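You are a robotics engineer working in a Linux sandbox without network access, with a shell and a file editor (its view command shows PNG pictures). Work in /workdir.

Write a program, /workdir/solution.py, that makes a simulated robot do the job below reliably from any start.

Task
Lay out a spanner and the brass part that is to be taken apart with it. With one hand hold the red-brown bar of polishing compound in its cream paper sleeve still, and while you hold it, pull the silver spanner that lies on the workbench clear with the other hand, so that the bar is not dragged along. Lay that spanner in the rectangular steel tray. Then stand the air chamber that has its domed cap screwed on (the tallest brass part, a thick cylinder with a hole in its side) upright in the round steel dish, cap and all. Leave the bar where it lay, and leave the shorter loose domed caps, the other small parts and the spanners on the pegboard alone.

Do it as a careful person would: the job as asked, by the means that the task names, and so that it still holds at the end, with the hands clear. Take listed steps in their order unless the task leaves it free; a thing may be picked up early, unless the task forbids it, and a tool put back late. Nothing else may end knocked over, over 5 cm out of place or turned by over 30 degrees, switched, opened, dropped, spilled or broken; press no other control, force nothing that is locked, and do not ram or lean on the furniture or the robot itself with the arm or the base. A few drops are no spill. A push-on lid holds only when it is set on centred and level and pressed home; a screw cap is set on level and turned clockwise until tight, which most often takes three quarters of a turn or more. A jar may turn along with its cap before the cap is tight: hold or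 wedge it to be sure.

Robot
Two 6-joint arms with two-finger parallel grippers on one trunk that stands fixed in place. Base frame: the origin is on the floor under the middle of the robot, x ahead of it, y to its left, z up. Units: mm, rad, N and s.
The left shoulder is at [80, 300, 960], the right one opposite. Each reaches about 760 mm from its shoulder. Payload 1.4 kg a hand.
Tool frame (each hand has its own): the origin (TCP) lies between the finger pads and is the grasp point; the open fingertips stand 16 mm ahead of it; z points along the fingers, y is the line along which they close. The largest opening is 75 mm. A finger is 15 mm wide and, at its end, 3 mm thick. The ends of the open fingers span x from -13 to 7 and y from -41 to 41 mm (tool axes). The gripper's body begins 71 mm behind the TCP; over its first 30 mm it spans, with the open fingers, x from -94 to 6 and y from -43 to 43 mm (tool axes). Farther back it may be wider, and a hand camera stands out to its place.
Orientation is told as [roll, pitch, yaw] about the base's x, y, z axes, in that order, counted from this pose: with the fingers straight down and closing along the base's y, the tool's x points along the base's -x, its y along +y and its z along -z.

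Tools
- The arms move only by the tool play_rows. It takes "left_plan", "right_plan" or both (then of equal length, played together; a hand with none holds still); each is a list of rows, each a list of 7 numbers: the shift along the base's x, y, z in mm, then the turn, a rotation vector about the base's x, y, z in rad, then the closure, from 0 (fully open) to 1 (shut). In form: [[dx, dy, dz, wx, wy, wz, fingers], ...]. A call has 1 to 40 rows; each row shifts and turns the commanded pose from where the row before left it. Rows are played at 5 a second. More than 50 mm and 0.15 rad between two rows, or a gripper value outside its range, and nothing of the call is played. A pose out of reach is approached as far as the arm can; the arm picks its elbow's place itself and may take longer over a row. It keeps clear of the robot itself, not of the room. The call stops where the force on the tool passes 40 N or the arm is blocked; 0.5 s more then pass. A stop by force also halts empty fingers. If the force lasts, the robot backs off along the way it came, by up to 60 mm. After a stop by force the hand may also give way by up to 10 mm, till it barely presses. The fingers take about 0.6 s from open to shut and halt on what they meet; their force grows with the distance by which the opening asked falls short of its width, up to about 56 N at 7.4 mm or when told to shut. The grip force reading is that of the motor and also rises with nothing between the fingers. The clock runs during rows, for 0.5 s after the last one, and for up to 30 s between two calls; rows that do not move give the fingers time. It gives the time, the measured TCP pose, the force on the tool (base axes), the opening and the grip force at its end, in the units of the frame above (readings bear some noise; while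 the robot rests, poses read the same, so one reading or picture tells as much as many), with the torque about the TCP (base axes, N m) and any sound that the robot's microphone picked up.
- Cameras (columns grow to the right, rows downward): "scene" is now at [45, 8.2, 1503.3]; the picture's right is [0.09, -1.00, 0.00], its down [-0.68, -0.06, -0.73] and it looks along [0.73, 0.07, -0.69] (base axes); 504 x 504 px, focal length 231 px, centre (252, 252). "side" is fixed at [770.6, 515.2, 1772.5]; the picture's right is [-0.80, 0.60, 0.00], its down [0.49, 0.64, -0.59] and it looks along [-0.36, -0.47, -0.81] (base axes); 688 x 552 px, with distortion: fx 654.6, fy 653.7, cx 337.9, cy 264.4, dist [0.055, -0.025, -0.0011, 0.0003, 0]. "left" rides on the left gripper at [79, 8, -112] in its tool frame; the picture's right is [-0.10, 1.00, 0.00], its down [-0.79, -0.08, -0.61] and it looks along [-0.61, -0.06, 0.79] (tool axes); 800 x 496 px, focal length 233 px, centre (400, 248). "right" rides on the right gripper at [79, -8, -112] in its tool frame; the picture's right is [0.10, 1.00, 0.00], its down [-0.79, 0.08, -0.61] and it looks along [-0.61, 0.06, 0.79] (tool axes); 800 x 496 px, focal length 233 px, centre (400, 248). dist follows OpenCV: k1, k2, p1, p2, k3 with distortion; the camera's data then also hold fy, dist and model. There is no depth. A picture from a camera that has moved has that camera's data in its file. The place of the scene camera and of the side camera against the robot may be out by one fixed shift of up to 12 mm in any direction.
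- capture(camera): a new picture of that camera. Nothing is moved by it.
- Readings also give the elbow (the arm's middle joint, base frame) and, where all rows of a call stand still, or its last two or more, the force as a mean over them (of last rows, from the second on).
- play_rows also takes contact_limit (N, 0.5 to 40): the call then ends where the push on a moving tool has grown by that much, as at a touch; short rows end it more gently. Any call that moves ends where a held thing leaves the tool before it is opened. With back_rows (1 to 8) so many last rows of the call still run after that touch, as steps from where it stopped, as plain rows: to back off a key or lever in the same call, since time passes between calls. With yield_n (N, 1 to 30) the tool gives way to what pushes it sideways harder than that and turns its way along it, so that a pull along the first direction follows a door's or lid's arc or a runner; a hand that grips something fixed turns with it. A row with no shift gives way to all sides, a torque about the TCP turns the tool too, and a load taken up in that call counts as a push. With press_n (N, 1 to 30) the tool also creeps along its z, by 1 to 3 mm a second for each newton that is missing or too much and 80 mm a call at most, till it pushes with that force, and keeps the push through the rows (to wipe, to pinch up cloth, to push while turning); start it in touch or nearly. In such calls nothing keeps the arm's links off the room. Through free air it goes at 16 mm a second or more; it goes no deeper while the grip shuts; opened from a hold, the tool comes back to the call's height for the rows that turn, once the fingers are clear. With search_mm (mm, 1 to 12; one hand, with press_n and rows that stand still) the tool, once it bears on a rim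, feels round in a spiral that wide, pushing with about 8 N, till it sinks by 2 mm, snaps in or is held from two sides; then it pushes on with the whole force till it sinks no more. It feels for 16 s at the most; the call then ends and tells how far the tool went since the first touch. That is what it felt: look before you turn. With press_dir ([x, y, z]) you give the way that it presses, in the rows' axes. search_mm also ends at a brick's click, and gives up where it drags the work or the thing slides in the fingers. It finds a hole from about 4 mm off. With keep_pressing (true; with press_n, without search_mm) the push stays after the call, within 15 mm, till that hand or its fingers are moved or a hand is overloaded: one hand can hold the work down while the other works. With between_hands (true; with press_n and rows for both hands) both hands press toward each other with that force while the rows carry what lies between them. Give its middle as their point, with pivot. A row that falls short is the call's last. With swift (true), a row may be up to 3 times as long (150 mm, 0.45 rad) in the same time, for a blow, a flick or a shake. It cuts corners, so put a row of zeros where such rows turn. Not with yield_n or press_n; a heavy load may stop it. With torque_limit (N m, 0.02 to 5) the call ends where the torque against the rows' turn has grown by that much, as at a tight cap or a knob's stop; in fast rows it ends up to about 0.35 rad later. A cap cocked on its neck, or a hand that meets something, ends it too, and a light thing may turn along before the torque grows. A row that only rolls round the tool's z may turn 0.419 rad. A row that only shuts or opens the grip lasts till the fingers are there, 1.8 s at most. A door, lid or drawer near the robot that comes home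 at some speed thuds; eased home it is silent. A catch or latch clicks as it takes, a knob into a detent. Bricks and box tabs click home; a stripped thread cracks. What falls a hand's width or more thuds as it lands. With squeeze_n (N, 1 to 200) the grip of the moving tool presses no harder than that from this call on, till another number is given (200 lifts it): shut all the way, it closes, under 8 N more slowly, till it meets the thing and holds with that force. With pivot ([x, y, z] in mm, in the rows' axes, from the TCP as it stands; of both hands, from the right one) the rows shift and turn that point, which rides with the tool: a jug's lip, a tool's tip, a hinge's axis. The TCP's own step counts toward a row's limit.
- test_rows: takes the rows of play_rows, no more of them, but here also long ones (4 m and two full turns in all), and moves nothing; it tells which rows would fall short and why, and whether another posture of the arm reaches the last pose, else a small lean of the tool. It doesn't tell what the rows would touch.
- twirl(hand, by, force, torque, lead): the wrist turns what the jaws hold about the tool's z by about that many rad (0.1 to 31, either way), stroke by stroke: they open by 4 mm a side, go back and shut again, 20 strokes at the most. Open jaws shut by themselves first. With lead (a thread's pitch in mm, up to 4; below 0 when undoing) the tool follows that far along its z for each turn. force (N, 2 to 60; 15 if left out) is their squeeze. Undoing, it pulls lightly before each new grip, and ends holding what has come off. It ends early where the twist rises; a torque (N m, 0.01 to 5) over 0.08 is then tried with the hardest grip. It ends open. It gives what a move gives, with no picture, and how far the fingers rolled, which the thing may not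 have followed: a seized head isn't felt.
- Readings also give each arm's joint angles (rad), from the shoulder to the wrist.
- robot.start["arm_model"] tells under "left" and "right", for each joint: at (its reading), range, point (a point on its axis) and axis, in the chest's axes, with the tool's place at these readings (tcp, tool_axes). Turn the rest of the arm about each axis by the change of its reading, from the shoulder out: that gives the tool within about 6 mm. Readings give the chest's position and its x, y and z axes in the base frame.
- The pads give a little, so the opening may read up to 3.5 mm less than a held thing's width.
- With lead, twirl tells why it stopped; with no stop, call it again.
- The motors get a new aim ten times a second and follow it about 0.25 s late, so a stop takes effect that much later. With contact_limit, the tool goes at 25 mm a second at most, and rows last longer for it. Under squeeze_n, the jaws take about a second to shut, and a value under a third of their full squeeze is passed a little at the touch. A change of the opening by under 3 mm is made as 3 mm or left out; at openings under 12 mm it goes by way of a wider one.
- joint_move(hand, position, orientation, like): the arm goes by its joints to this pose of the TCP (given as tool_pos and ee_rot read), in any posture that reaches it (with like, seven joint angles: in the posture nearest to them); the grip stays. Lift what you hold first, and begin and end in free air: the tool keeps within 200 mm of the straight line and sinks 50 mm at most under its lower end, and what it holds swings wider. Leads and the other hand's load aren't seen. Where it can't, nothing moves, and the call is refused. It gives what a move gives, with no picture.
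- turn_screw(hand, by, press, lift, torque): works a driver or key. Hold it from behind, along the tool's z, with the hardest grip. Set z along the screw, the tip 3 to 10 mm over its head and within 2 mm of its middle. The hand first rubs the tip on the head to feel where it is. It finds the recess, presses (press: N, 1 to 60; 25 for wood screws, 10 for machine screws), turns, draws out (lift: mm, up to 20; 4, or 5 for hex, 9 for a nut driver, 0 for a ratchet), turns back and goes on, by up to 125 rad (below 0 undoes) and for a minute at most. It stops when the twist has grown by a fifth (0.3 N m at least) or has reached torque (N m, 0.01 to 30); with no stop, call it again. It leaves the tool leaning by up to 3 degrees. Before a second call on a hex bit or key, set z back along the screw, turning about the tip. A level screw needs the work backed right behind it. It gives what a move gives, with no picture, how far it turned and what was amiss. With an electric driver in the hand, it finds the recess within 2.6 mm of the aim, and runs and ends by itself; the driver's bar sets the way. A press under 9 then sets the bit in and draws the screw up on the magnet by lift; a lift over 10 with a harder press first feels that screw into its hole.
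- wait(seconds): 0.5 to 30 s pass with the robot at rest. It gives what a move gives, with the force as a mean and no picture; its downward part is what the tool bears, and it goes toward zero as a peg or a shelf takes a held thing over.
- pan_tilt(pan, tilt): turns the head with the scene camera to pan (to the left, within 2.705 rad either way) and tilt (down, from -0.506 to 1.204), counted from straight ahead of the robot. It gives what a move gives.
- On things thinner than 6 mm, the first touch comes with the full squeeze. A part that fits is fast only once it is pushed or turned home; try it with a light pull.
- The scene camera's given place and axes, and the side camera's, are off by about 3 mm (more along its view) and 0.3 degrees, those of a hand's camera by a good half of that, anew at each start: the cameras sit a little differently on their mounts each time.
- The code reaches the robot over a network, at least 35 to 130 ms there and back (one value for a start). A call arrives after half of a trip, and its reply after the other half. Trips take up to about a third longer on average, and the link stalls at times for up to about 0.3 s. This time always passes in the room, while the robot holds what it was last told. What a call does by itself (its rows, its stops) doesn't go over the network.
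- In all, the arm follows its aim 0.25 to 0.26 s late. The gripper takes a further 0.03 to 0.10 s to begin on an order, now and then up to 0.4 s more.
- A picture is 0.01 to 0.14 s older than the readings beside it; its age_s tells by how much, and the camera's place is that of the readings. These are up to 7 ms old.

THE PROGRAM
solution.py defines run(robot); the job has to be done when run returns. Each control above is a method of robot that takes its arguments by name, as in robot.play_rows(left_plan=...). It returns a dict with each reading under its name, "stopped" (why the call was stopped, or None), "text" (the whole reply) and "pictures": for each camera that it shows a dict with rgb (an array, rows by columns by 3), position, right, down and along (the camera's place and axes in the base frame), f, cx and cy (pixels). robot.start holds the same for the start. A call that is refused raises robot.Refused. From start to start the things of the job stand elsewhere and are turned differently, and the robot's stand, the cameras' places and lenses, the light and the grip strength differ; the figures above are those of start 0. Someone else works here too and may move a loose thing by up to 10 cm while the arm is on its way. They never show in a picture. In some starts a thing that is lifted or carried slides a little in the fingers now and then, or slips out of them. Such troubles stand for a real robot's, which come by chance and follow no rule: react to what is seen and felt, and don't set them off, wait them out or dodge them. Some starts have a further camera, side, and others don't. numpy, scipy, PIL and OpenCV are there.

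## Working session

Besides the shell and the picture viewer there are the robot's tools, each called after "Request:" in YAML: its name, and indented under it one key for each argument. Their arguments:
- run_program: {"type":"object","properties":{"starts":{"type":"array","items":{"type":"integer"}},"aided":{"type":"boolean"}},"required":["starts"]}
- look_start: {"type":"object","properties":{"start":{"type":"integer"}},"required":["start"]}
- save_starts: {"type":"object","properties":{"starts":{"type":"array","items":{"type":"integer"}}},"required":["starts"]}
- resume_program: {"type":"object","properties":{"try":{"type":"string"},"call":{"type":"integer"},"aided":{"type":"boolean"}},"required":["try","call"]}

Start 0 reads:
clock: 0.0
left_tool_pos: [307.8, 300.2, 885.3]
left_ee_rot: [-0.007, -0.012, 0.002]
left_force: [0.3, 0.0, 0.5]
left_wrist_torque: [-0.05, -0.03, 0.03]
left_opening: 75.0
left_grasp_force: 0.0
left_joint angles: [-0.005, 0.136, 0.0, 2.063, 0.932, 1.564, -0.003]
left_elbow: [116.2, 300.2, 1222.0]
right_tool_pos: [305.8, -300.2, 884.6]
right_ee_rot: [0.007, -0.003, 0.0]
right_force: [-0.8, -0.6, 0.2]
right_wrist_torque: [-0.03, -0.04, -0.01]
right_opening: 75.0
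right_grasp_force: 0.1
right_joint angles: [-0.005, 0.138, 0.0, 2.066, 0.935, 1.564, -0.003]
right_elbow: [116.0, -300.2, 1222.0]
chest position: [-0.1, 0.0, 960.0]
chest axes: [[1.0, 0.0, 0.0], [0.0, 1.0, 0.0], [0.0, 0.0, 1.0]]
head pan, tilt: [0.091, 0.756]
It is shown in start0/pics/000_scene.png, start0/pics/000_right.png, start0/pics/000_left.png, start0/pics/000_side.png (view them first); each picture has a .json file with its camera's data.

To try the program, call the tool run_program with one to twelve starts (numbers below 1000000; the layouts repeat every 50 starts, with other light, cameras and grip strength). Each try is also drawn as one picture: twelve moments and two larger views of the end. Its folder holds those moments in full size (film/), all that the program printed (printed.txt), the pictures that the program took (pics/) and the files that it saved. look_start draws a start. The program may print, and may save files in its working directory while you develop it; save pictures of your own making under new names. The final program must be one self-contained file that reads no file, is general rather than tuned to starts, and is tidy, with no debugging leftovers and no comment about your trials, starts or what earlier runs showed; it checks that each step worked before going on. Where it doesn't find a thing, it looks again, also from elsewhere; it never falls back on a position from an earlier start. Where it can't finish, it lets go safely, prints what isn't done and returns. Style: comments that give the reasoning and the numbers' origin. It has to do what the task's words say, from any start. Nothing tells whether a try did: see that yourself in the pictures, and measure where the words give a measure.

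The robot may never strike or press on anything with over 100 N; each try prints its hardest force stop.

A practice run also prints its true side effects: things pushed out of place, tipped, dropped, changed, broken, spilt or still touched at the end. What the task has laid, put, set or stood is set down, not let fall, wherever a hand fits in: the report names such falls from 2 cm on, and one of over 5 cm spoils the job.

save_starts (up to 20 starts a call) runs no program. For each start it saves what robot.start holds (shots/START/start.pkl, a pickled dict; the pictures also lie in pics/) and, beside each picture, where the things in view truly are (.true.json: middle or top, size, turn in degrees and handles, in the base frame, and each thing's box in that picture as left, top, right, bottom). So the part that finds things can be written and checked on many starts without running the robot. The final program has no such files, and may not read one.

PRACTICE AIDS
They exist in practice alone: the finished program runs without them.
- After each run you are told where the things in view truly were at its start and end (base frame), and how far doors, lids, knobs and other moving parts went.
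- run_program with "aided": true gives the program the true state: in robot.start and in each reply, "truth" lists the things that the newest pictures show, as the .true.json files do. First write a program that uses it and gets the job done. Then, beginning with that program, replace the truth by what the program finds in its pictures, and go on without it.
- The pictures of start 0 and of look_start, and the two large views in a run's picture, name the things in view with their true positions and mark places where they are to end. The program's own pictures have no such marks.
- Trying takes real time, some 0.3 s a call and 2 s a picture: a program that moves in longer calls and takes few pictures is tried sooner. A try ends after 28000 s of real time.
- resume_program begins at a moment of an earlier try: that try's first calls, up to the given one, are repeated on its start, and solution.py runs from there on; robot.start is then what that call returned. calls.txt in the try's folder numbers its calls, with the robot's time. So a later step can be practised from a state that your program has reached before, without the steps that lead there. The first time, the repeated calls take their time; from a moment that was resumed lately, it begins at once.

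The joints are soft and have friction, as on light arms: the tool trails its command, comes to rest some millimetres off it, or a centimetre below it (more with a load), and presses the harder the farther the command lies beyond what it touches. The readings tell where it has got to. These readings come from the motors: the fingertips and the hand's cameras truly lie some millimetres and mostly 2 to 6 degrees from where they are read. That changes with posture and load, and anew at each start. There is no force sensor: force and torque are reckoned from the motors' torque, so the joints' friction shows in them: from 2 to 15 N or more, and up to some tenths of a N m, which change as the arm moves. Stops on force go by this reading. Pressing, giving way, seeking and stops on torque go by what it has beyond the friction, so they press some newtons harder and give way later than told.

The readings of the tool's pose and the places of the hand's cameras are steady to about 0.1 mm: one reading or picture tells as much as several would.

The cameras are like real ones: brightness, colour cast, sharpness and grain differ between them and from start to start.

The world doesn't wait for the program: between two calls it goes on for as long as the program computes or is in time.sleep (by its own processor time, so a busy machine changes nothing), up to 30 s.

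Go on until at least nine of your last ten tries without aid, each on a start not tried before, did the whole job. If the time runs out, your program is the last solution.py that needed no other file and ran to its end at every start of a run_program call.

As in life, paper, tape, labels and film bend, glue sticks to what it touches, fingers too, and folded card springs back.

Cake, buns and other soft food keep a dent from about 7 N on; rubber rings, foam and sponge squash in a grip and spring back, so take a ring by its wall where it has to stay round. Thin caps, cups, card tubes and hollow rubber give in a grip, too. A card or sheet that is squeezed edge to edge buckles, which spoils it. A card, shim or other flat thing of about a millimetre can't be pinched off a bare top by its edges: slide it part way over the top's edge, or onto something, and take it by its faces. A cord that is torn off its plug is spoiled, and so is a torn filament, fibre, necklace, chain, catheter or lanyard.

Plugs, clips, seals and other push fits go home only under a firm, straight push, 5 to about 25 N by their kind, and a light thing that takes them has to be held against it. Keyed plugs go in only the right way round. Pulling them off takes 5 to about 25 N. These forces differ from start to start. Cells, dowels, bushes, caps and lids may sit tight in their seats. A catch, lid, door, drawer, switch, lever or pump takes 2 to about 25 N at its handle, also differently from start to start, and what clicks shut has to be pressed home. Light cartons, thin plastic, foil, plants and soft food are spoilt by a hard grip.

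```bash
cd /workdir; ls -laR . | head -50; nproc; free -g; python3 -c "import numpy, scipy, cv2, PIL; print(numpy.__version__, scipy.__version__, cv2.__version__, PIL.__version__)"; cat start0/pics/*.json
```

```text
.:
total 16
drwxr-xr-x  4 agent agent 4096 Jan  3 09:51 .
drwxr-xr-x 22 root  root  4096 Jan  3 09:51 ..
drwxr-xr-x  2 agent agent 4096 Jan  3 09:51 pics
drwxr-xr-x  3 agent agent 4096 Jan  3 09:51 start0

./pics:
total 8
drwxr-xr-x 2 agent agent 4096 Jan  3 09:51 .
drwxr-xr-x 4 agent agent 4096 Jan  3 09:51 ..

./start0:
total 12
drwxr-xr-x 3 agent agent 4096 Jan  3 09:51 .
drwxr-xr-x 4 agent agent 4096 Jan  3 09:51 ..
drwxr-xr-x 2 agent agent 4096 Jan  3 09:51 pics

./start0/pics:
total 1952
drwxr-xr-x 2 agent agent   4096 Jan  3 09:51 .
drwxr-xr-x 3 agent agent   4096 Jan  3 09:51 ..
-rw-r--r-- 1 agent agent    197 Jan  1  1970 000_left.json
-rw-r--r-- 1 agent agent 470524 Jan  1  1970 000_left.png
-rw-r--r-- 1 agent agent    194 Jan  1  1970 000_right.json
-rw-r--r-- 1 agent agent 498226 Jan  1  1970 000_right.png
-rw-r--r-- 1 agent agent    192 Jan  1  1970 000_scene.json
-rw-r--r-- 1 agent agent 408718 Jan  1  1970 000_scene.png
-rw-r--r-- 1 agent agent    273 Jan  1  1970 000_side.json
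-rw-r--r-- 1 agent agent 589880 Jan  1  1970 000_side.png
2
               total        used        free      shared  buff/cache   available
Mem:               3           0           3           0           0           3
Swap:              0           0           0
2.3.5 1.16.1 4.12.0 12.3.0
{"position": [227.0, 307.3, 996.4], "right": [0.0953, 0.9954, -0.0064], "down": [0.7803, -0.0706, 0.6215], "along": [0.6183, -0.0642, -0.7834], "f": 233.4, "cx": 400.0, "cy": 248.0, "age_s": 0.023}{"position": [226.7, -307.8, 997.3], "right": [-0.098, 0.9952, 0.0063], "down": [0.7855, 0.0735, 0.6144], "along": [0.6111, 0.0652, -0.789], "f": 233.4, "cx": 400.0, "cy": 248.0, "age_s": 0.036}{"position": [45.0, 8.2, 1503.3], "right": [0.0899, -0.996, 0.0], "down": [-0.6825, -0.0616, -0.7283], "along": [0.7253, 0.0654, -0.6853], "f": 230.6, "cx": 252.0, "cy": 252.0, "age_s": 0.043}{"position": [770.6, 515.2, 1772.5], "right": [-0.7971, 0.6038, 0.0], "down": [0.4868, 0.6427, -0.5916], "along": [-0.3572, -0.4716, -0.8062], "f": 654.6, "cx": 337.9, "cy": 264.4, "fy": 653.7, "dist": [0.055, -0.025, -0.0011, 0.0003, 0], "model": "radial", "age_s": 0.017}
```

View /workdir/start0/pics/000_scene.png

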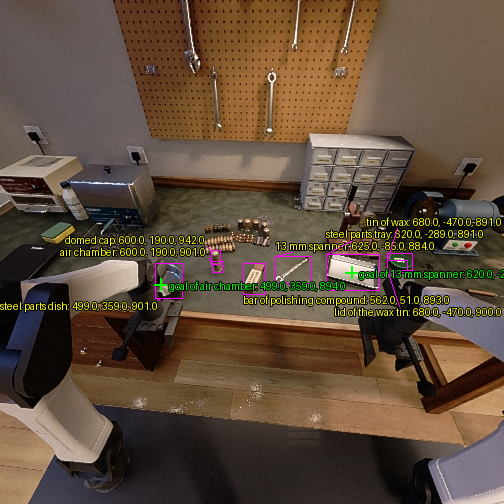

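View /workdir/start0/pics/000_right.png

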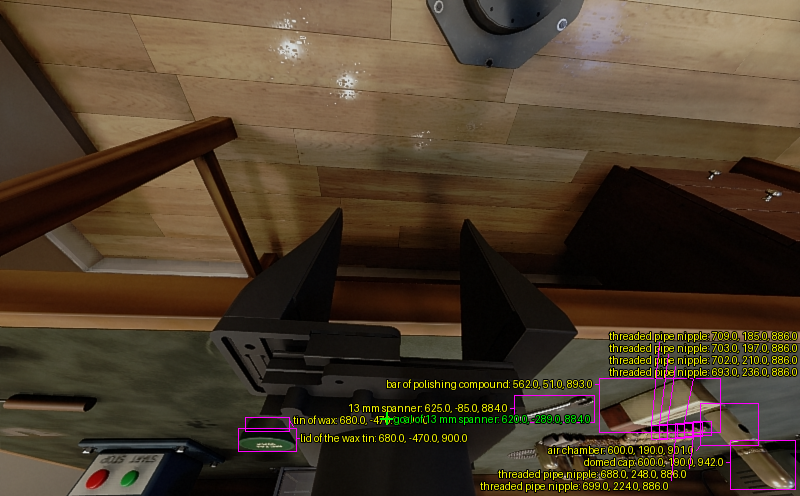

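View /workdir/start0/pics/000_left.png

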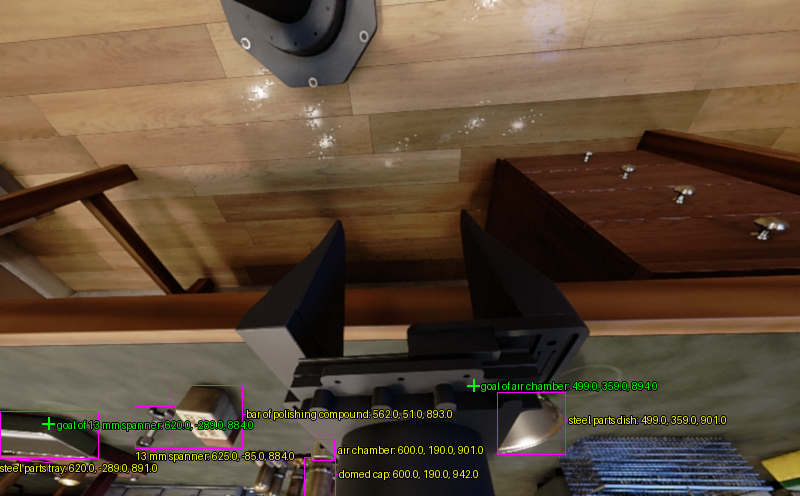

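View /workdir/start0/pics/000_side.png

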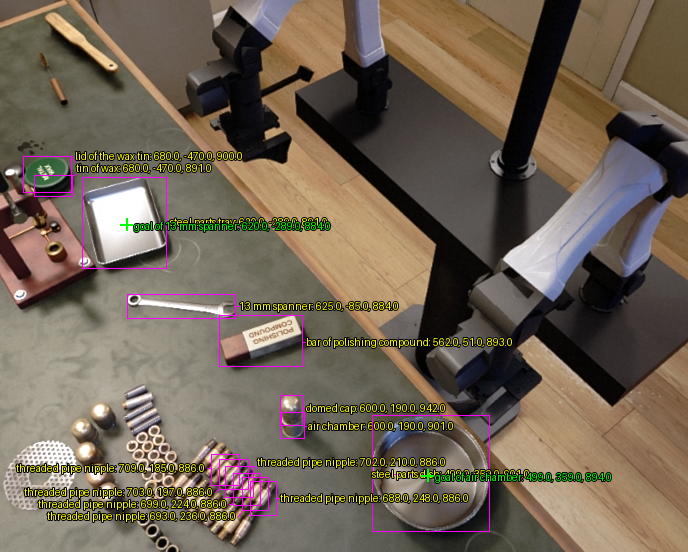

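Request:
save_starts:
  starts: [0,1,2,3,4,5,6,7,8,9,10,11,12,13,14,15,16,17,18,19]

```text
shots/0: start.pkl, pics/000_scene.true.json, pics/000_right.true.json, pics/000_left.true.json, pics/000_side.true.json
shots/1: start.pkl, pics/000_scene.true.json, pics/000_right.true.json, pics/000_left.true.json, pics/000_side.true.json
shots/2: start.pkl, pics/000_scene.true.json, pics/000_right.true.json, pics/000_left.true.json, pics/000_side.true.json
shots/3: start.pkl, pics/000_scene.true.json, pics/000_right.true.json, pics/000_left.true.json, pics/000_side.true.json
shots/4: start.pkl, pics/000_scene.true.json, pics/000_right.true.json, pics/000_left.true.json, pics/000_side.true.json
shots/5: start.pkl, pics/000_scene.true.json, pics/000_right.true.json, pics/000_left.true.json, pics/000_side.true.json
shots/6: start.pkl, pics/000_scene.true.json, pics/000_right.true.json, pics/000_left.true.json, pics/000_side.true.json
shots/7: start.pkl, pics/000_scene.true.json, pics/000_right.true.json, pics/000_left.true.json, pics/000_side.true.json
shots/8: start.pkl, pics/000_scene.true.json, pics/000_right.true.json, pics/000_left.true.json, pics/000_side.true.json
shots/9: start.pkl, pics/000_scene.true.json, pics/000_right.true.json, pics/000_left.true.json, pics/000_side.true.json
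shots/10: start.pkl, pics/000_scene.true.json, pics/000_right.true.json, pics/000_left.true.json, pics/000_side.true.json
shots/11: start.pkl, pics/000_scene.true.json, pics/000_right.true.json, pics/000_left.true.json, pics/000_side.true.json
shots/12: start.pkl, pics/000_scene.true.json, pics/000_right.true.json, pics/000_left.true.json, pics/000_side.true.json
shots/13: start.pkl, pics/000_scene.true.json, pics/000_right.true.json, pics/000_left.true.json, pics/000_side.true.json
shots/14: start.pkl, pics/000_scene.true.json, pics/000_right.true.json, pics/000_left.true.json, pics/000_side.true.json
shots/15: start.pkl, pics/000_scene.true.json, pics/000_right.true.json, pics/000_left.true.json, pics/000_side.true.json
shots/16: start.pkl, pics/000_scene.true.json, pics/000_right.true.json, pics/000_left.true.json, pics/000_side.true.json
shots/17: start.pkl, pics/000_scene.true.json, pics/000_right.true.json, pics/000_left.true.json, pics/000_side.true.json
shots/18: start.pkl, pics/000_scene.true.json, pics/000_right.true.json, pics/000_left.true.json, pics/000_side.true.json
shots/19: start.pkl, pics/000_scene.true.json, pics/000_right.true.json, pics/000_left.true.json, pics/000_side.true.json
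```

```bash
cd /workdir; ls -R shots/0 shots/1; cat shots/0/pics/000_scene.true.json; echo; cat shots/0/pics/000_side.true.json; echo; python3 -c "
import pickle
s=pickle.load(open('shots/0/start.pkl','rb'))
for k,v in s.items():
    if k=='pictures':
        for c,p in v.items(): print(c,{a:(b if a!='rgb' else b.shape) for a,b in p.items()})
    else: print(k,repr(v))
"; pip list 2>/dev/null; which gcc g++ cc
```

```text
shots/0:
pics
start.pkl

shots/0/pics:
000_left.json
000_left.png
000_left.true.json
000_right.json
000_right.png
000_right.true.json
000_scene.json
000_scene.png
000_scene.true.json
000_side.json
000_side.png
000_side.true.json

shots/1:
pics
start.pkl

shots/1/pics:
000_left.json
000_left.png
000_left.true.json
000_right.json
000_right.png
000_right.true.json
000_scene.json
000_scene.png
000_scene.true.json
000_side.json
000_side.png
000_side.true.json
{"time_s": 0.0, "things": [{"name": "bar of polishing compound", "centre": [562.0, 51.0, 893.0], "size": [120.0, 36.0, 26.0], "yaw": -15.0, "tilt": 0, "foot_top_z": [880.0, 906.0], "box": [243, 263, 265, 294]}, {"name": "13 mm spanner", "centre": [625.0, -85.0, 884.0], "size": [174.0, 30.0, 9.0], "yaw": 137.0, "tilt": 1, "foot_top_z": [878.0, 889.0], "handles": [[625.0, -84.0, 884.0]], "box": [275, 256, 310, 283]}, {"name": "parts tray", "top": [620.0, -289.0, 884.0], "size": [156.0, 101.0], "yaw": -106.0}, {"name": "air chamber", "centre": [600.0, 190.0, 901.0], "size": [30.0, 30.0, 42.0], "yaw": -90.0, "tilt": 0, "foot_top_z": [880.0, 922.0], "box": [212, 261, 222, 272]}, {"name": "dish", "top": [499.0, 359.0, 894.0], "size": [94.0, 94.0], "yaw": -149.0}, {"name": "steel parts dish", "centre": [499.0, 359.0, 901.0], "size": [150.0, 146.0, 42.0], "yaw": -149.0, "tilt": 0, "foot_top_z": [880.0, 922.0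], "box": [155, 263, 182, 298]}, {"name": "steel parts tray", "centre": [620.0, -289.0, 891.0], "size": [170.0, 115.0, 22.0], "yaw": -106.0, "tilt": 0, "foot_top_z": [880.0, 902.0], "box": [326, 254, 379, 290]}, {"name": "domed cap", "centre": [600.0, 190.0, 942.0], "size": [28.0, 28.0, 50.0], "yaw": -90.0, "tilt": 0, "foot_top_z": [917.0, 967.0], "box": [211, 250, 220, 264]}, {"name": "threaded pipe nipple", "centre": [688.0, 248.0, 886.0], "size": [12.0, 13.0, 44.0], "yaw": -77.0, "tilt": 90, "foot_top_z": [880.0, 893.0]}, {"name": "threaded pipe nipple", "centre": [693.0, 236.0, 886.0], "size": [12.0, 13.0, 44.0], "yaw": -77.0, "tilt": 90, "foot_top_z": [880.0, 893.0]}, {"name": "threaded pipe nipple", "centre": [699.0, 224.0, 886.0], "size": [12.0, 13.0, 44.0], "yaw": -77.0, "tilt": 90, "foot_top_z": [880.0, 893.0]}, {"name": "threaded pipe nipple", "centre": [702.0, 210.0, 886.0], "size": [12.0, 13.0, 44.0], "yaw": -81.0, "tilt": 90, "foot_top_z": [880.0, 893.0]}, {"name": "threaded pipe nipple", "centre": [703.0, 197.0, 886.0], "size": [12.0, 13.0, 44.0], "yaw": -81.0, "tilt": 90, "foot_top_z": [880.0, 893.0]}, {"name": "tin of wax", "centre": [680.0, -470.0, 891.0], "size": [72.0, 72.0, 22.0], "yaw": -90.0, "tilt": 0, "foot_top_z": [880.0, 902.0], "box": [387, 260, 407, 272]}, {"name": "lid of the wax tin", "centre": [680.0, -470.0, 900.0], "size": [80.0, 78.0, 11.0], "yaw": -90.0, "tilt": 0, "foot_top_z": [894.0, 905.0], "box": [387, 253, 412, 270]}, {"name": "threaded pipe nipple", "centre": [709.0, 185.0, 886.0], "size": [12.0, 13.0, 44.0], "yaw": -79.0, "tilt": 90, "foot_top_z": [880.0, 893.0]}]}
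{"time_s": 0.0, "things": [{"name": "bar of polishing compound", "centre": [562.0, 51.0, 893.0], "size": [120.0, 36.0, 26.0], "yaw": -15.0, "tilt": 0, "foot_top_z": [880.0, 906.0], "box": [219, 315, 302, 366]}, {"name": "13 mm spanner", "centre": [625.0, -85.0, 884.0], "size": [174.0, 30.0, 9.0], "yaw": 137.0, "tilt": 1, "foot_top_z": [878.0, 889.0], "handles": [[625.0, -84.0, 884.0]], "box": [127, 294, 235, 318]}, {"name": "parts tray", "top": [620.0, -289.0, 884.0], "size": [156.0, 101.0], "yaw": -106.0}, {"name": "air chamber", "centre": [600.0, 190.0, 901.0], "size": [30.0, 30.0, 42.0], "yaw": -90.0, "tilt": 0, "foot_top_z": [880.0, 922.0], "box": [281, 412, 304, 438]}, {"name": "dish", "top": [499.0, 359.0, 894.0], "size": [94.0, 94.0], "yaw": -149.0}, {"name": "steel parts dish", "centre": [499.0, 359.0, 901.0], "size": [150.0, 146.0, 42.0], "yaw": -149.0, "tilt": 0, "foot_top_z": [880.0, 922.0], "box": [372, 415, 489, 531]}, {"name": "steel parts tray", "centre": [620.0, -289.0, 891.0], "size": [170.0, 115.0, 22.0], "yaw": -106.0, "tilt": 0, "foot_top_z": [880.0, 902.0], "box": [82, 177, 166, 268]}, {"name": "domed cap", "centre": [600.0, 190.0, 942.0], "size": [28.0, 28.0, 50.0], "yaw": -90.0, "tilt": 0, "foot_top_z": [917.0, 967.0], "box": [280, 395, 302, 425]}, {"name": "threaded pipe nipple", "centre": [688.0, 248.0, 886.0], "size": [12.0, 13.0, 44.0], "yaw": -77.0, "tilt": 90, "foot_top_z": [880.0, 893.0], "box": [250, 481, 276, 515]}, {"name": "threaded pipe nipple", "centre": [693.0, 236.0, 886.0], "size": [12.0, 13.0, 44.0], "yaw": -77.0, "tilt": 90, "foot_top_z": [880.0, 893.0], "box": [242, 477, 268, 510]}, {"name": "threaded pipe nipple", "centre": [699.0, 224.0, 886.0], "size": [12.0, 13.0, 44.0], "yaw": -77.0, "tilt": 90, "foot_top_z": [880.0, 893.0],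 "box": [233, 473, 260, 505]}, {"name": "threaded pipe nipple", "centre": [702.0, 210.0, 886.0], "size": [12.0, 13.0, 44.0], "yaw": -81.0, "tilt": 90, "foot_top_z": [880.0, 893.0], "box": [225, 466, 253, 497]}, {"name": "threaded pipe nipple", "centre": [703.0, 197.0, 886.0], "size": [12.0, 13.0, 44.0], "yaw": -81.0, "tilt": 90, "foot_top_z": [880.0, 893.0], "box": [219, 459, 248, 489]}, {"name": "tin of wax", "centre": [680.0, -470.0, 891.0], "size": [72.0, 72.0, 22.0], "yaw": -90.0, "tilt": 0, "foot_top_z": [880.0, 902.0], "box": [34, 175, 72, 196]}, {"name": "lid of the wax tin", "centre": [680.0, -470.0, 900.0], "size": [80.0, 78.0, 11.0], "yaw": -90.0, "tilt": 0, "foot_top_z": [894.0, 905.0], "box": [23, 156, 71, 192]}, {"name": "threaded pipe nipple", "centre": [709.0, 185.0, 886.0], "size": [12.0, 13.0, 44.0], "yaw": -79.0, "tilt": 90, "foot_top_z": [880.0, 893.0], "box": [211, 454, 239, 485]}]}
stopped None
text 'clock: 0.0\nleft_tool_pos: [307.8, 300.2, 885.3]\nleft_ee_rot: [-0.007, -0.012, 0.002]\nleft_force: [0.3, 0.0, 0.5]\nleft_wrist_torque: [-0.05, -0.03, 0.03]\nleft_opening: 75.0\nleft_grasp_force: 0.0\nleft_joint angles: [-0.005, 0.136, 0.0, 2.063, 0.932, 1.564, -0.003]\nleft_elbow: [116.2, 300.2, 1222.0]\nright_tool_pos: [305.8, -300.2, 884.6]\nright_ee_rot: [0.007, -0.003, 0.0]\nright_force: [-0.8, -0.6, 0.2]\nright_wrist_torque: [-0.03, -0.04, -0.01]\nright_opening: 75.0\nright_grasp_force: 0.1\nright_joint angles: [-0.005, 0.138, 0.0, 2.066, 0.935, 1.564, -0.003]\nright_elbow: [116.0, -300.2, 1222.0]\nchest position: [-0.1, 0.0, 960.0]\nchest axes: [[1.0, 0.0, 0.0], [0.0, 1.0, 0.0], [0.0, 0.0, 1.0]]\nhead pan, tilt: [0.091, 0.756]'
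clock 0.0
left_tool_pos [307.8, 300.2, 885.3]
left_ee_rot [-0.007, -0.012, 0.002]
left_force [0.3, 0.0, 0.5]
left_wrist_torque [-0.05, -0.03, 0.03]
left_opening 75.0
left_grasp_force 0.0
left_joint angles [-0.005, 0.136, 0.0, 2.063, 0.932, 1.564, -0.003]
left_elbow [116.2, 300.2, 1222.0]
right_tool_pos [305.8, -300.2, 884.6]
right_ee_rot [0.007, -0.003, 0.0]
right_force [-0.8, -0.6, 0.2]
right_wrist_torque [-0.03, -0.04, -0.01]
right_opening 75.0
right_grasp_force 0.1
right_joint angles [-0.005, 0.138, 0.0, 2.066, 0.935, 1.564, -0.003]
right_elbow [116.0, -300.2, 1222.0]
chest position [-0.1, 0.0, 960.0]
chest axes [[1.0, 0.0, 0.0], [0.0, 1.0, 0.0], [0.0, 0.0, 1.0]]
head pan, tilt [0.091, 0.756]
scene {'position': array([  45. ,    8.2, 1503.3]), 'right': array([ 0.0899, -0.996 ,  0.    ]), 'down': array([-0.6825, -0.0616, -0.7283]), 'along': array([ 0.7253,  0.0654, -0.6853]), 'f': 230.6, 'cx': 252.0, 'cy': 252.0, 'age_s': 0.043, 'rgb': (504, 504, 3)}
right {'position': array([ 226.7, -307.8,  997.3]), 'right': array([-0.098 ,  0.9952,  0.0063]), 'down': array([0.7855, 0.0735, 0.6144]), 'along': array([ 0.6111,  0.0652, -0.789 ]), 'f': 233.4, 'cx': 400.0, 'cy': 248.0, 'age_s': 0.036, 'rgb': (496, 800, 3)}
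left {'position': array([227. , 307.3, 996.4]), 'right': array([ 0.0953,  0.9954, -0.0064]), 'down': array([ 0.7803, -0.0706,  0.6215]), 'along': array([ 0.6183, -0.0642, -0.7834]), 'f': 233.4, 'cx': 400.0, 'cy': 248.0, 'age_s': 0.023, 'rgb': (496, 800, 3)}
side {'position': array([ 770.6,  515.2, 1772.5]), 'right': array([-0.7971,  0.6038,  0.    ]), 'down': array([ 0.4868,  0.6427, -0.5916]), 'along': array([-0.3572, -0.4716, -0.8062]), 'f': 654.6, 'cx': 337.9, 'cy': 264.4, 'fy': 653.7, 'dist': array([ 0.055 , -0.025 , -0.0011,  0.0003,  0.    ]), 'model': 'radial', 'age_s': 0.017, 'rgb': (552, 688, 3)}
arm_model {'left': {'at': [-0.00506, 0.13526, 0.0, 2.06315, 0.93166, 1.56347, -0.00384], 'range': [[-2.58309, 3.01942], [-1.53589, 2.05949], [0.0, 0.0], [0.03491, 3.05433], [-1.53589, 1.53589], [0.03491, 3.10669], [-2.05949, 2.05949]], 'point': [[60.0, 300.0, -40.9], [80.0, 300.1, 0.0], [80.0, 300.1, 0.0], [115.6, 300.3, 261.6], [349.2, 301.4, 166.3], [389.5, 301.7, 92.7], [350.4, 301.2, 57.0]], 'axis': [[0.0, 0.0, -1.0], [-0.0051, 1.0, 0.0], [0.0, 0.0, 0.0], [-0.0051, 1.0, 0.0], [-0.0051, 1.0, 0.0], [0.9999, 0.0051, 0.0115], [-0.0116, 0.0072, 0.9999]], 'slides': [False, False, False, False, False, False, False], 'tcp': [307.9, 300.2, -74.5], 'tool_axes': [[-0.9999, -0.0011, -0.0116], [-0.0011, 1.0, -0.0073], [0.0116, -0.0072, -0.9999]]}, 'right': {'at': [-0.00454, 0.13753, 0.0, 2.06595, 0.93532, 1.56416, -0.00401], 'range': [[-2.58309, 3.01942], [-1.53589, 2.05949], [0.0, 0.0], [0.03491, 3.05433], [-1.53589, 1.53589], [0.03491, 3.10669], [-2.05949, 2.05949]], 'point': [[60.0, -300.0, -40.9], [80.0, -300.1, 0.0], [80.0, -300.1, 0.0], [116.2, -300.2, 261.5], [349.2, -301.3, 165.1], [389.0, -301.5, 91.2], [349.6, -301.1, 55.8]], 'axis': [[0.0, 0.0, 1.0], [0.0045, 1.0, 0.0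], [0.0, 0.0, 0.0], [0.0045, 1.0, 0.0], [0.0045, 1.0, 0.0], [-1.0, 0.0045, -0.0029], [0.003, 0.0066, -1.0]], 'slides': [False, False, False, False, False, False, False], 'tcp': [305.9, -300.2, -75.4], 'tool_axes': [[-1.0, 0.0005, -0.003], [0.0004, 1.0, 0.0066], [0.003, 0.0066, -1.0]]}}which: no gcc in (/usr/local/sbin:/usr/local/bin:/usr/sbin:/usr/bin:/sbin:/bin)
which: no g++ in (/usr/local/sbin:/usr/local/bin:/usr/sbin:/usr/bin:/sbin:/bin)
which: no cc in (/usr/local/sbin:/usr/local/bin:/usr/sbin:/usr/bin:/sbin:/bin)
```

Request:
save_starts:
  starts: [20,21,22,23,24,25,26,27,28,29]

```text
shots/20: start.pkl, pics/000_scene.true.json, pics/000_right.true.json, pics/000_left.true.json, pics/000_side.true.json
shots/21: start.pkl, pics/000_scene.true.json, pics/000_right.true.json, pics/000_left.true.json, pics/000_side.true.json
shots/22: start.pkl, pics/000_scene.true.json, pics/000_right.true.json, pics/000_left.true.json, pics/000_side.true.json
shots/23: start.pkl, pics/000_scene.true.json, pics/000_right.true.json, pics/000_left.true.json, pics/000_side.true.json
shots/24: start.pkl, pics/000_scene.true.json, pics/000_right.true.json, pics/000_left.true.json, pics/000_side.true.json
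shots/25: start.pkl, pics/000_scene.true.json, pics/000_right.true.json, pics/000_left.true.json, pics/000_side.true.json
shots/26: start.pkl, pics/000_scene.true.json, pics/000_right.true.json, pics/000_left.true.json, pics/000_side.true.json
shots/27: start.pkl, pics/000_scene.true.json, pics/000_right.true.json, pics/000_left.true.json, pics/000_side.true.json
shots/28: start.pkl, pics/000_scene.true.json, pics/000_right.true.json, pics/000_left.true.json, pics/000_side.true.json
shots/29: start.pkl, pics/000_scene.true.json, pics/000_right.true.json, pics/000_left.true.json, pics/000_side.true.json
```

```bash
cd /workdir; mkdir -p dev; cat > dev/summ.py <<'E'
import pickle, json, sys, numpy as np, glob
for s in sorted(int(x.split('/')[1]) for x in glob.glob('shots/*')):
    st=pickle.load(open(f'shots/{s}/start.pkl','rb'))
    T={}
    for c in st['pictures']:
        for t in json.load(open(f'shots/{s}/pics/000_{c}.true.json'))['things']:
            T.setdefault(t['name'],t)
    def f(n):
        t=T.get(n)
        if not t: return '   none'
        return '%s %s %4.0f'%(np.array(t['centre']).astype(int),np.array(t['size']).astype(int),t['yaw'])
    print(s, list(st['pictures']), st['chest position'], st['left_tool_pos'], st['right_tool_pos'], st['head pan, tilt'])
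    for n in ['bar of polishing compound','13 mm spanner','steel parts tray','steel parts dish','air chamber','domed cap']:
        print('    ',n[:12].ljust(12),f(n))
    print('     others', [n for n in T if n not in ['bar of polishing compound','13 mm spanner','steel parts tray','steel parts dish','air chamber','domed cap']])
E
python3 dev/summ.py
```

```text
0 ['scene', 'right', 'left', 'side'] [-0.1, 0.0, 960.0] [307.8, 300.2, 885.3] [305.8, -300.2, 884.6] [0.091, 0.756]
     bar of polis [562  51 893] [120  36  26]  -15
     13 mm spanne [625 -85 884] [174  30   9]  137
     steel parts  [ 620 -289  891] [170 115  22] -106
     steel parts  [499 359 901] [150 146  42] -149
     air chamber  [600 190 901] [30 30 42]  -90
     domed cap    [600 190 942] [28 28 50]  -90
     others ['parts tray', 'dish', 'threaded pipe nipple', 'tin of wax', 'lid of the wax tin']
1 ['scene', 'right', 'left', 'side'] [0.1, -0.0, 960.1] [308.0, 297.3, 885.9] [307.9, -302.1, 884.4] [0.141, 0.792]
     bar of polis [508 139 893] [120  36  26]  168
     13 mm spanne [387  -8 884] [174  30   9]   86
     steel parts  [ 526 -232  891] [170 115  22]   85
     steel parts  [439 421 901] [150 146  42]  -98
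     air chamber  [550 240 901] [30 30 42]  -90
     domed cap    [550 240 942] [28 28 50]  -90
     others ['parts tray', 'dish', 'threaded pipe nipple', 'tin of wax', 'lid of the wax tin']
2 ['scene', 'right', 'left', 'side'] [-0.1, 0.0, 960.0] [305.6, 302.0, 885.0] [298.2, -244.6, 884.6] [0.122, 0.888]
     bar of polis [584  38 893] [120  36  26] -114
     13 mm spanne [416 -35 884] [174  30   9]  -25
     steel parts  [ 432 -268  891] [170 115  22]  133
     steel parts  [484 459 901] [150 146  42]   11
     air chamber  [550 240 901] [30 30 42]  -90
     domed cap    [550 240 942] [28 28 50]  -90
     others ['parts tray', 'dish', 'threaded pipe nipple']
3 ['scene', 'right', 'left', 'side'] [-0.0, -0.0, 960.1] [303.1, 298.2, 892.2] [305.9, -299.0, 884.3] [0.017, 0.857]
     bar of polis [497  98 893] [120  36  26] -137
     13 mm spanne [465 -43 884] [174  30   9] -163
     steel parts  [ 425 -311  891] [170 115  22] -105
     steel parts  [549 389 901] [150 146  42]  -72
     air chamber  [550 190 901] [30 30 42]  -90
     domed cap    [550 190 942] [28 28 50]  -90
     others ['parts tray', 'dish', 'threaded pipe nipple', 'tin of wax', 'lid of the wax tin', 'vent button']
4 ['scene', 'right', 'left', 'side'] [0.1, 0.1, 960.0] [306.0, 299.7, 1033.4] [238.2, -461.0, 1033.9] [0.213, 1.054]
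     bar of polis [515 117 893] [120  36  26]   11
     13 mm spanne [399 -21 884] [174  30   9]  -84
     steel parts     none
     steel parts  [421 482 901] [150 146  42] -127
     air chamber  [500 240 901] [30 30 42]  -90
     domed cap    [500 240 942] [28 28 50]  -90
     others ['parts tray', 'dish', 'threaded pipe nipple', 'brass tube brush']
5 ['scene', 'right', 'left', 'side'] [0.0, 0.2, 960.1] [307.1, 299.6, 884.9] [304.8, -300.7, 883.8] [0.051, 0.817]
     bar of polis [552  99 893] [120  36  26]  -62
     13 mm spanne [426  71 884] [174  30   9]   73
     steel parts  [ 430 -122  891] [170 115  22]    7
     steel parts  [495 343 901] [150 146  42]  -85
     air chamber  [550 190 901] [30 30 42]  -90
     domed cap    [550 190 942] [28 28 50]  -90
     others ['parts tray', 'dish', 'threaded pipe nipple', 'tin of wax', 'lid of the wax tin', 'vent button']
6 ['scene', 'right', 'left', 'side'] [0.1, -0.0, 959.8] [306.0, 301.4, 884.4] [305.4, -299.7, 883.9] [0.017, 0.859]
     bar of polis [536 119 893] [120  36  26] -167
     13 mm spanne [ 600 -175  884] [174  30   9]  172
     steel parts  [ 452 -328  891] [170 115  22]  -95
     steel parts  [473 355 901] [150 146  42] -123
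     air chamber  [600 190 901] [30 30 42]  -90
     domed cap    [600 190 942] [28 28 50]  -90
     others ['parts tray', 'dish', 'threaded pipe nipple', 'tin of wax', 'lid of the wax tin', 'vent button']
7 ['scene', 'right', 'left', 'side'] [0.2, 0.1, 960.0] [308.6, 301.9, 885.3] [306.0, -302.4, 884.1] [0.07, 1.114]
     bar of polis [407  17 893] [120  36  26]  -29
     13 mm spanne [467 -93 884] [174  30   9] -169
     steel parts  [ 534 -305  891] [170 115  22]   75
     steel parts  [488 278 901] [150 146  42]  -18
     air chamber  [550 140 901] [30 30 42]  -90
     domed cap    [550 140 942] [28 28 50]  -90
     others ['parts tray', 'dish', 'threaded pipe nipple', 'vent button']
8 ['scene', 'right', 'left', 'side'] [0.0, -0.0, 959.9] [305.6, 297.6, 885.6] [308.1, -299.5, 884.7] [-0.152, 0.787]
     bar of polis [594 -82 893] [120  36  26]  106
     13 mm spanne [411 -76 884] [174  30   9]  -98
     steel parts  [ 533 -304  891] [170 115  22]   88
     steel parts  [438 177 901] [150 146  42]  178
     air chamber  [550 140 901] [30 30 42]  -90
     domed cap    [550 140 942] [28 28 50]  -90
     others ['parts tray', 'dish', 'threaded pipe nipple', 'vent button']
9 ['scene', 'right', 'left', 'side'] [-0.0, 0.2, 960.0] [306.2, 297.9, 884.5] [305.9, -300.2, 884.1] [-0.122, 1.098]
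     bar of polis [564 -40 893] [120  36  26]   42
     13 mm spanne [ 509 -173  884] [174  30   9] -158
     steel parts  [ 438 -449  891] [170 115  22]  121
     steel parts  [477 336 901] [150 146  42]   11
     air chamber  [550  90 901] [30 30 42]  -90
     domed cap    [550  90 942] [28 28 50]  -90
     others ['parts tray', 'dish', 'threaded pipe nipple', 'vent button', 'sealing pad']
10 ['scene', 'right', 'left', 'side'] [-0.0, -0.3, 960.1] [298.7, 244.0, 885.6] [302.8, -299.9, 884.7] [0.049, 0.845]
     bar of polis [407  21 893] [120  36  26]   44
     13 mm spanne [599  -7 884] [174  30   9]  -94
     steel parts  [ 540 -236  891] [170 115  22]   36
     steel parts  [436 231 901] [150 146  42] -177
     air chamber  [550 190 901] [30 30 42]  -90
     domed cap    [550 190 942] [28 28 50]  -90
     others ['parts tray', 'dish', 'threaded pipe nipple', 'tin of wax']
11 ['scene', 'right', 'left', 'side'] [-0.1, -0.0, 960.0] [306.3, 300.3, 884.9] [306.5, -299.6, 884.3] [0.082, 0.972]
     bar of polis [580 -12 893] [120  36  26]  116
     13 mm spanne [418  41 884] [174  30   9] -176
     steel parts  [ 473 -245  891] [170 115  22]   44
     steel parts  [503 393 901] [150 146  42]   13
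     air chamber  [550 190 901] [30 30 42]  -90
     domed cap    [550 190 942] [28 28 50]  -90
     others ['parts tray', 'dish', 'threaded pipe nipple', 'tin of wax', 'lid of the wax tin', 'vent button']
12 ['scene', 'right', 'left', 'side'] [0.1, 0.0, 960.0] [304.3, 299.9, 884.7] [306.1, -297.8, 884.3] [0.098, 0.824]
     bar of polis [598 -90 893] [120  36  26]   72
     13 mm spanne [467 -22 884] [174  30   9]  -96
     steel parts  [ 611 -304  891] [170 115  22]  180
     steel parts  [522 295 901] [150 146  42]   31
     air chamber  [600 140 901] [30 30 42]  -90
     domed cap    [600 140 942] [28 28 50]  -90
     others ['parts tray', 'dish', 'threaded pipe nipple', 'vent button']
13 ['scene', 'right', 'left', 'side'] [-0.2, -0.1, 960.0] [304.7, 298.8, 884.5] [397.6, -301.1, 884.6] [0.051, 0.689]
     bar of polis [537  67 893] [120  36  26]    4
     13 mm spanne [611 -91 884] [174  30   9]   28
     steel parts  [ 607 -264  891] [170 115  22]  123
     steel parts  [524 279 901] [150 146  42]   95
     air chamber  [650 190 901] [30 30 42]  -90
     domed cap    [650 190 942] [28 28 50]  -90
     others ['parts tray', 'dish', 'tin of wax', 'lid of the wax tin', 'vent button', 'sealing pad', 'hand pump', 'clamp ram', 'threaded pipe nipple']
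14 ['scene', 'right', 'left', 'side'] [-0.1, -0.1, 960.0] [305.6, 299.9, 886.7] [306.3, -298.1, 884.3] [0.129, 0.874]
     bar of polis [441 164 893] [120  36  26]  -80
     13 mm spanne [430 -60 884] [174  30   9] -156
     steel parts  [ 463 -247  891] [170 115  22]  -50
     steel parts  [464 474 901] [150 146  42] -154
     air chamber  [550 240 901] [30 30 42]  -90
     domed cap    [550 240 942] [28 28 50]  -90
     others ['parts tray', 'dish', 'threaded pipe nipple', 'tin of wax', 'lid of the wax tin']
15 ['scene', 'right', 'left', 'side'] [0.1, -0.3, 960.0] [300.3, 246.4, 884.6] [299.1, -245.9, 883.9] [0.056, 0.817]
     bar of polis [417 206 893] [120  36  26]   40
     13 mm spanne [444 -41 884] [174  30   9]  -19
     steel parts  [ 415 -281  891] [170 115  22]   67
     steel parts  [431 389 901] [150 146  42]  141
     air chamber  [550 240 901] [30 30 42]  -90
     domed cap    [550 240 942] [28 28 50]  -90
     others ['parts tray', 'dish', 'threaded pipe nipple']
16 ['scene', 'right', 'left', 'side'] [-0.1, 0.1, 959.8] [307.1, 299.9, 885.5] [305.3, -300.3, 884.1] [0.19, 0.941]
     bar of polis [631  50 893] [120  36  26]   35
     13 mm spanne [432  56 884] [174  30   9]  -96
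     steel parts  [ 544 -204  891] [170 115  22] -159
     steel parts  [490 452 901] [150 146  42] -143
     air chamber  [600 240 901] [30 30 42]  -90
     domed cap    [600 240 942] [28 28 50]  -90
     others ['parts tray', 'dish', 'threaded pipe nipple', 'tin of wax', 'lid of the wax tin']
17 ['scene', 'right', 'left', 'side'] [-0.0, 0.0, 959.9] [236.5, 462.8, 1034.3] [306.4, -300.1, 884.3] [0.14, 0.937]
     bar of polis [597 -46 893] [120  36  26] -140
     13 mm spanne [401 -12 884] [174  30   9]  120
     steel parts  [ 596 -205  891] [170 115  22] -155
     steel parts  [417 291 901] [150 146  42]   -1
     air chamber  [550 140 901] [30 30 42]  -90
     domed cap       none
     others ['parts tray', 'dish', 'vent button', 'tin of wax', 'lid of the wax tin', 'parts scale tare button', 'sealing pad', 'hand pump', 'clamp ram']
18 ['scene', 'right', 'left', 'side'] [0.2, -0.1, 960.1] [236.5, 461.8, 1033.6] [306.6, -302.5, 884.5] [-0.012, 0.864]
     bar of polis [424 152 893] [120  36  26] -142
     13 mm spanne [395 -19 884] [174  30   9]  -76
     steel parts  [ 461 -288  891] [170 115  22]   46
     steel parts  [424 325 901] [150 146  42]  162
     air chamber  [550 190 901] [30 30 42]  -90
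     domed cap    [550 190 942] [28 28 50]  -90
     others ['parts tray', 'dish', 'tin of wax', 'lid of the wax tin', 'vent button', 'sealing pad', 'hand pump', 'clamp ram', 'parts scale tare button', 'brass tube brush']
19 ['scene', 'right', 'left', 'side'] [-0.0, 0.1, 960.1] [308.3, 303.1, 884.2] [308.7, -300.8, 884.7] [0.08, 0.949]
     bar of polis [485  57 893] [120  36  26] -177
     13 mm spanne [580 -75 884] [174  30   9] -139
     steel parts  [ 524 -278  891] [170 115  22]  -21
     steel parts  [481 381 901] [150 146  42]   84
     air chamber  [550 190 901] [30 30 42]  -90
     domed cap    [550 190 942] [28 28 50]  -90
     others ['parts tray', 'dish', 'threaded pipe nipple', 'tin of wax', 'lid of the wax tin', 'vent button']
20 ['scene', 'right', 'left', 'side'] [-0.1, -0.1, 959.9] [306.1, 300.0, 884.3] [302.6, -301.8, 883.9] [-0.026, 0.997]
     bar of polis [460  43 893] [120  36  26]   54
     13 mm spanne [ 547 -141  884] [174  30   9]   53
     steel parts  [ 461 -370  891] [170 115  22]  -78
     steel parts  [521 362 901] [150 146  42]    0
     air chamber  [600 140 901] [30 30 42]  -90
     domed cap    [600 140 942] [28 28 50]  -90
     others ['parts tray', 'dish', 'threaded pipe nipple', 'tin of wax']
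21 ['scene', 'right', 'left', 'side'] [0.1, -0.1, 959.9] [306.3, 300.3, 1032.7] [238.3, -464.5, 1034.9] [-0.026, 0.962]
     bar of polis [351  96 893] [120  36  26]  127
     13 mm spanne [ 527 -115  884] [174  30   9] -171
     steel parts  [ 470 -317  891] [170 115  22]  -41
     steel parts  [389 314 901] [150 146  42] -165
     air chamber  [500 190 901] [30 30 42]  -90
     domed cap    [500 190 942] [28 28 50]  -90
     others ['parts tray', 'dish', 'threaded pipe nipple']
22 ['scene', 'right', 'left', 'side'] [-0.1, -0.2, 960.0] [306.4, 300.4, 885.7] [303.3, -302.5, 884.5] [-0.127, 0.843]
     bar of polis [451 106 893] [120  36  26]  -95
     13 mm spanne [642 -95 884] [174  30   9]  174
     steel parts  [ 475 -404  891] [170 115  22] -172
     steel parts  [543 296 901] [150 146  42] -145
     air chamber  [600 140 901] [30 30 42]  -90
     domed cap    [600 140 942] [28 28 50]  -90
     others ['parts tray', 'dish', 'threaded pipe nipple', 'vent button']
23 ['scene', 'right', 'left', 'side'] [0.0, -0.1, 960.0] [302.5, 298.5, 890.5] [307.4, -301.2, 884.4] [-0.12, 0.963]
     bar of polis [464  34 893] [120  36  26]   62
     13 mm spanne [ 562 -127  884] [174  30   9]  121
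     steel parts  [ 543 -319  891] [170 115  22]  -22
     steel parts  [501 303 901] [150 146  42]   -8
     air chamber  [600 140 901] [30 30 42]  -90
     domed cap    [600 140 942] [28 28 50]  -90
     others ['parts tray', 'dish', 'threaded pipe nipple', 'vent button', 'tin of wax']
24 ['scene', 'right', 'left', 'side'] [-0.2, 0.0, 959.9] [304.1, 301.9, 887.9] [305.9, -298.8, 884.1] [0.072, 0.826]
     bar of polis [414 145 893] [120  36  26]  103
     13 mm spanne [461 -32 884] [174  30   9]  -89
     steel parts  [ 519 -291  891] [170 115  22]  156
     steel parts  [485 405 901] [150 146  42] -145
     air chamber  [550 190 901] [30 30 42]  -90
     domed cap    [550 190 942] [28 28 50]  -90
     others ['parts tray', 'dish', 'threaded pipe nipple', 'tin of wax', 'lid of the wax tin', 'vent button']
25 ['scene', 'right', 'left', 'side'] [-0.1, -0.1, 960.0] [306.6, 297.7, 884.9] [305.3, -302.4, 884.0] [0.216, 0.92]
     bar of polis [394 173 893] [120  36  26] -139
     13 mm spanne [532 -32 884] [174  30   9]  -29
     steel parts  [ 538 -225  891] [170 115  22] -172
     steel parts  [470 423 901] [150 146  42]   71
     air chamber  [550 240 901] [30 30 42]  -90
     domed cap    [550 240 942] [28 28 50]  -90
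     others ['parts tray', 'dish', 'threaded pipe nipple', 'tin of wax', 'lid of the wax tin']
26 ['scene', 'right', 'left', 'side'] [-0.1, 0.2, 960.3] [305.6, 303.0, 1028.7] [247.4, -470.3, 1033.3] [-0.052, 1.03]
     bar of polis [516  49 893] [120  36  26]  -69
     13 mm spanne [428 -45 884] [174  30   9]  -86
     steel parts  [ 448 -329  891] [170 115  22]  116
     steel parts  [375 289 901] [150 146  42]  -77
     air chamber  [500 140 901] [30 30 42]  -90
     domed cap    [500 140 942] [28 28 50]  -90
     others ['parts tray', 'dish', 'threaded pipe nipple', 'lid of the wax tin', 'tin of wax']
27 ['scene', 'right', 'left', 'side'] [0.2, 0.1, 960.1] [305.5, 297.8, 884.8] [306.6, -300.9, 884.5] [0.126, 0.869]
     bar of polis [483 166 893] [120  36  26]  -28
     13 mm spanne [578 -50 884] [174  30   9]  162
     steel parts  [ 528 -193  891] [170 115  22]  -22
     steel parts  [558 463 901] [150 146  42]   20
     air chamber  [600 240 901] [30 30 42]  -90
     domed cap    [600 240 942] [28 28 50]  -90
     others ['parts tray', 'dish', 'threaded pipe nipple', 'tin of wax', 'lid of the wax tin']
28 ['scene', 'right', 'left', 'side'] [0.0, -0.0, 959.9] [307.0, 301.9, 884.0] [307.3, -300.4, 883.9] [0.016, 1.031]
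     bar of polis [437  75 893] [120  36  26]   72
     13 mm spanne [520 -82 884] [174  30   9]   27
     steel parts  [ 503 -346  891] [170 115  22]    7
     steel parts  [530 444 901] [150 146  42]  -42
     air chamber  [600 190 901] [30 30 42]  -90
     domed cap    [600 190 942] [28 28 50]  -90
     others ['parts tray', 'dish', 'threaded pipe nipple', 'tin of wax', 'lid of the wax tin', 'vent button']
29 ['scene', 'right', 'left', 'side'] [0.0, 0.2, 960.1] [302.0, 298.1, 888.1] [305.4, -297.9, 884.3] [-0.01, 0.819]
     bar of polis [486 114 893] [120  36  26]  -89
     13 mm spanne [581 -66 884] [174  30   9]   49
     steel parts  [ 473 -291  891] [170 115  22]    1
     steel parts  [495 348 901] [150 146  42]    5
     air chamber  [600 240 901] [30 30 42]  -90
     domed cap    [600 240 942] [28 28 50]  -90
     others ['parts tray', 'dish', 'threaded pipe nipple', 'tin of wax', 'lid of the wax tin']
```

```bash
cd /workdir; cat > dev/mont.py <<'E'
import pickle, sys, numpy as np, cv2
cam=sys.argv[1]; out=sys.argv[2]; ss=[int(x) for x in sys.argv[3:]]
ims=[]
for s in ss:
    st=pickle.load(open(f'shots/{s}/start.pkl','rb'))
    im=st['pictures'][cam]['rgb'][...,::-1].copy()
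    cv2.putText(im,str(s),(5,25),0,0.9,(0,255,255),2)
    ims.append(im)
n=3
rows=[np.hstack(ims[i:i+n]) for i in range(0,len(ims),n)]
cv2.imwrite(out,np.vstack(rows))
E
python3 dev/mont.py scene /tmp/a.png 0 1 2 3 4 5 7 9 13; python3 dev/mont.py side /tmp/b.png 0 1 2 3 4 5
```

```text
(no output)
```

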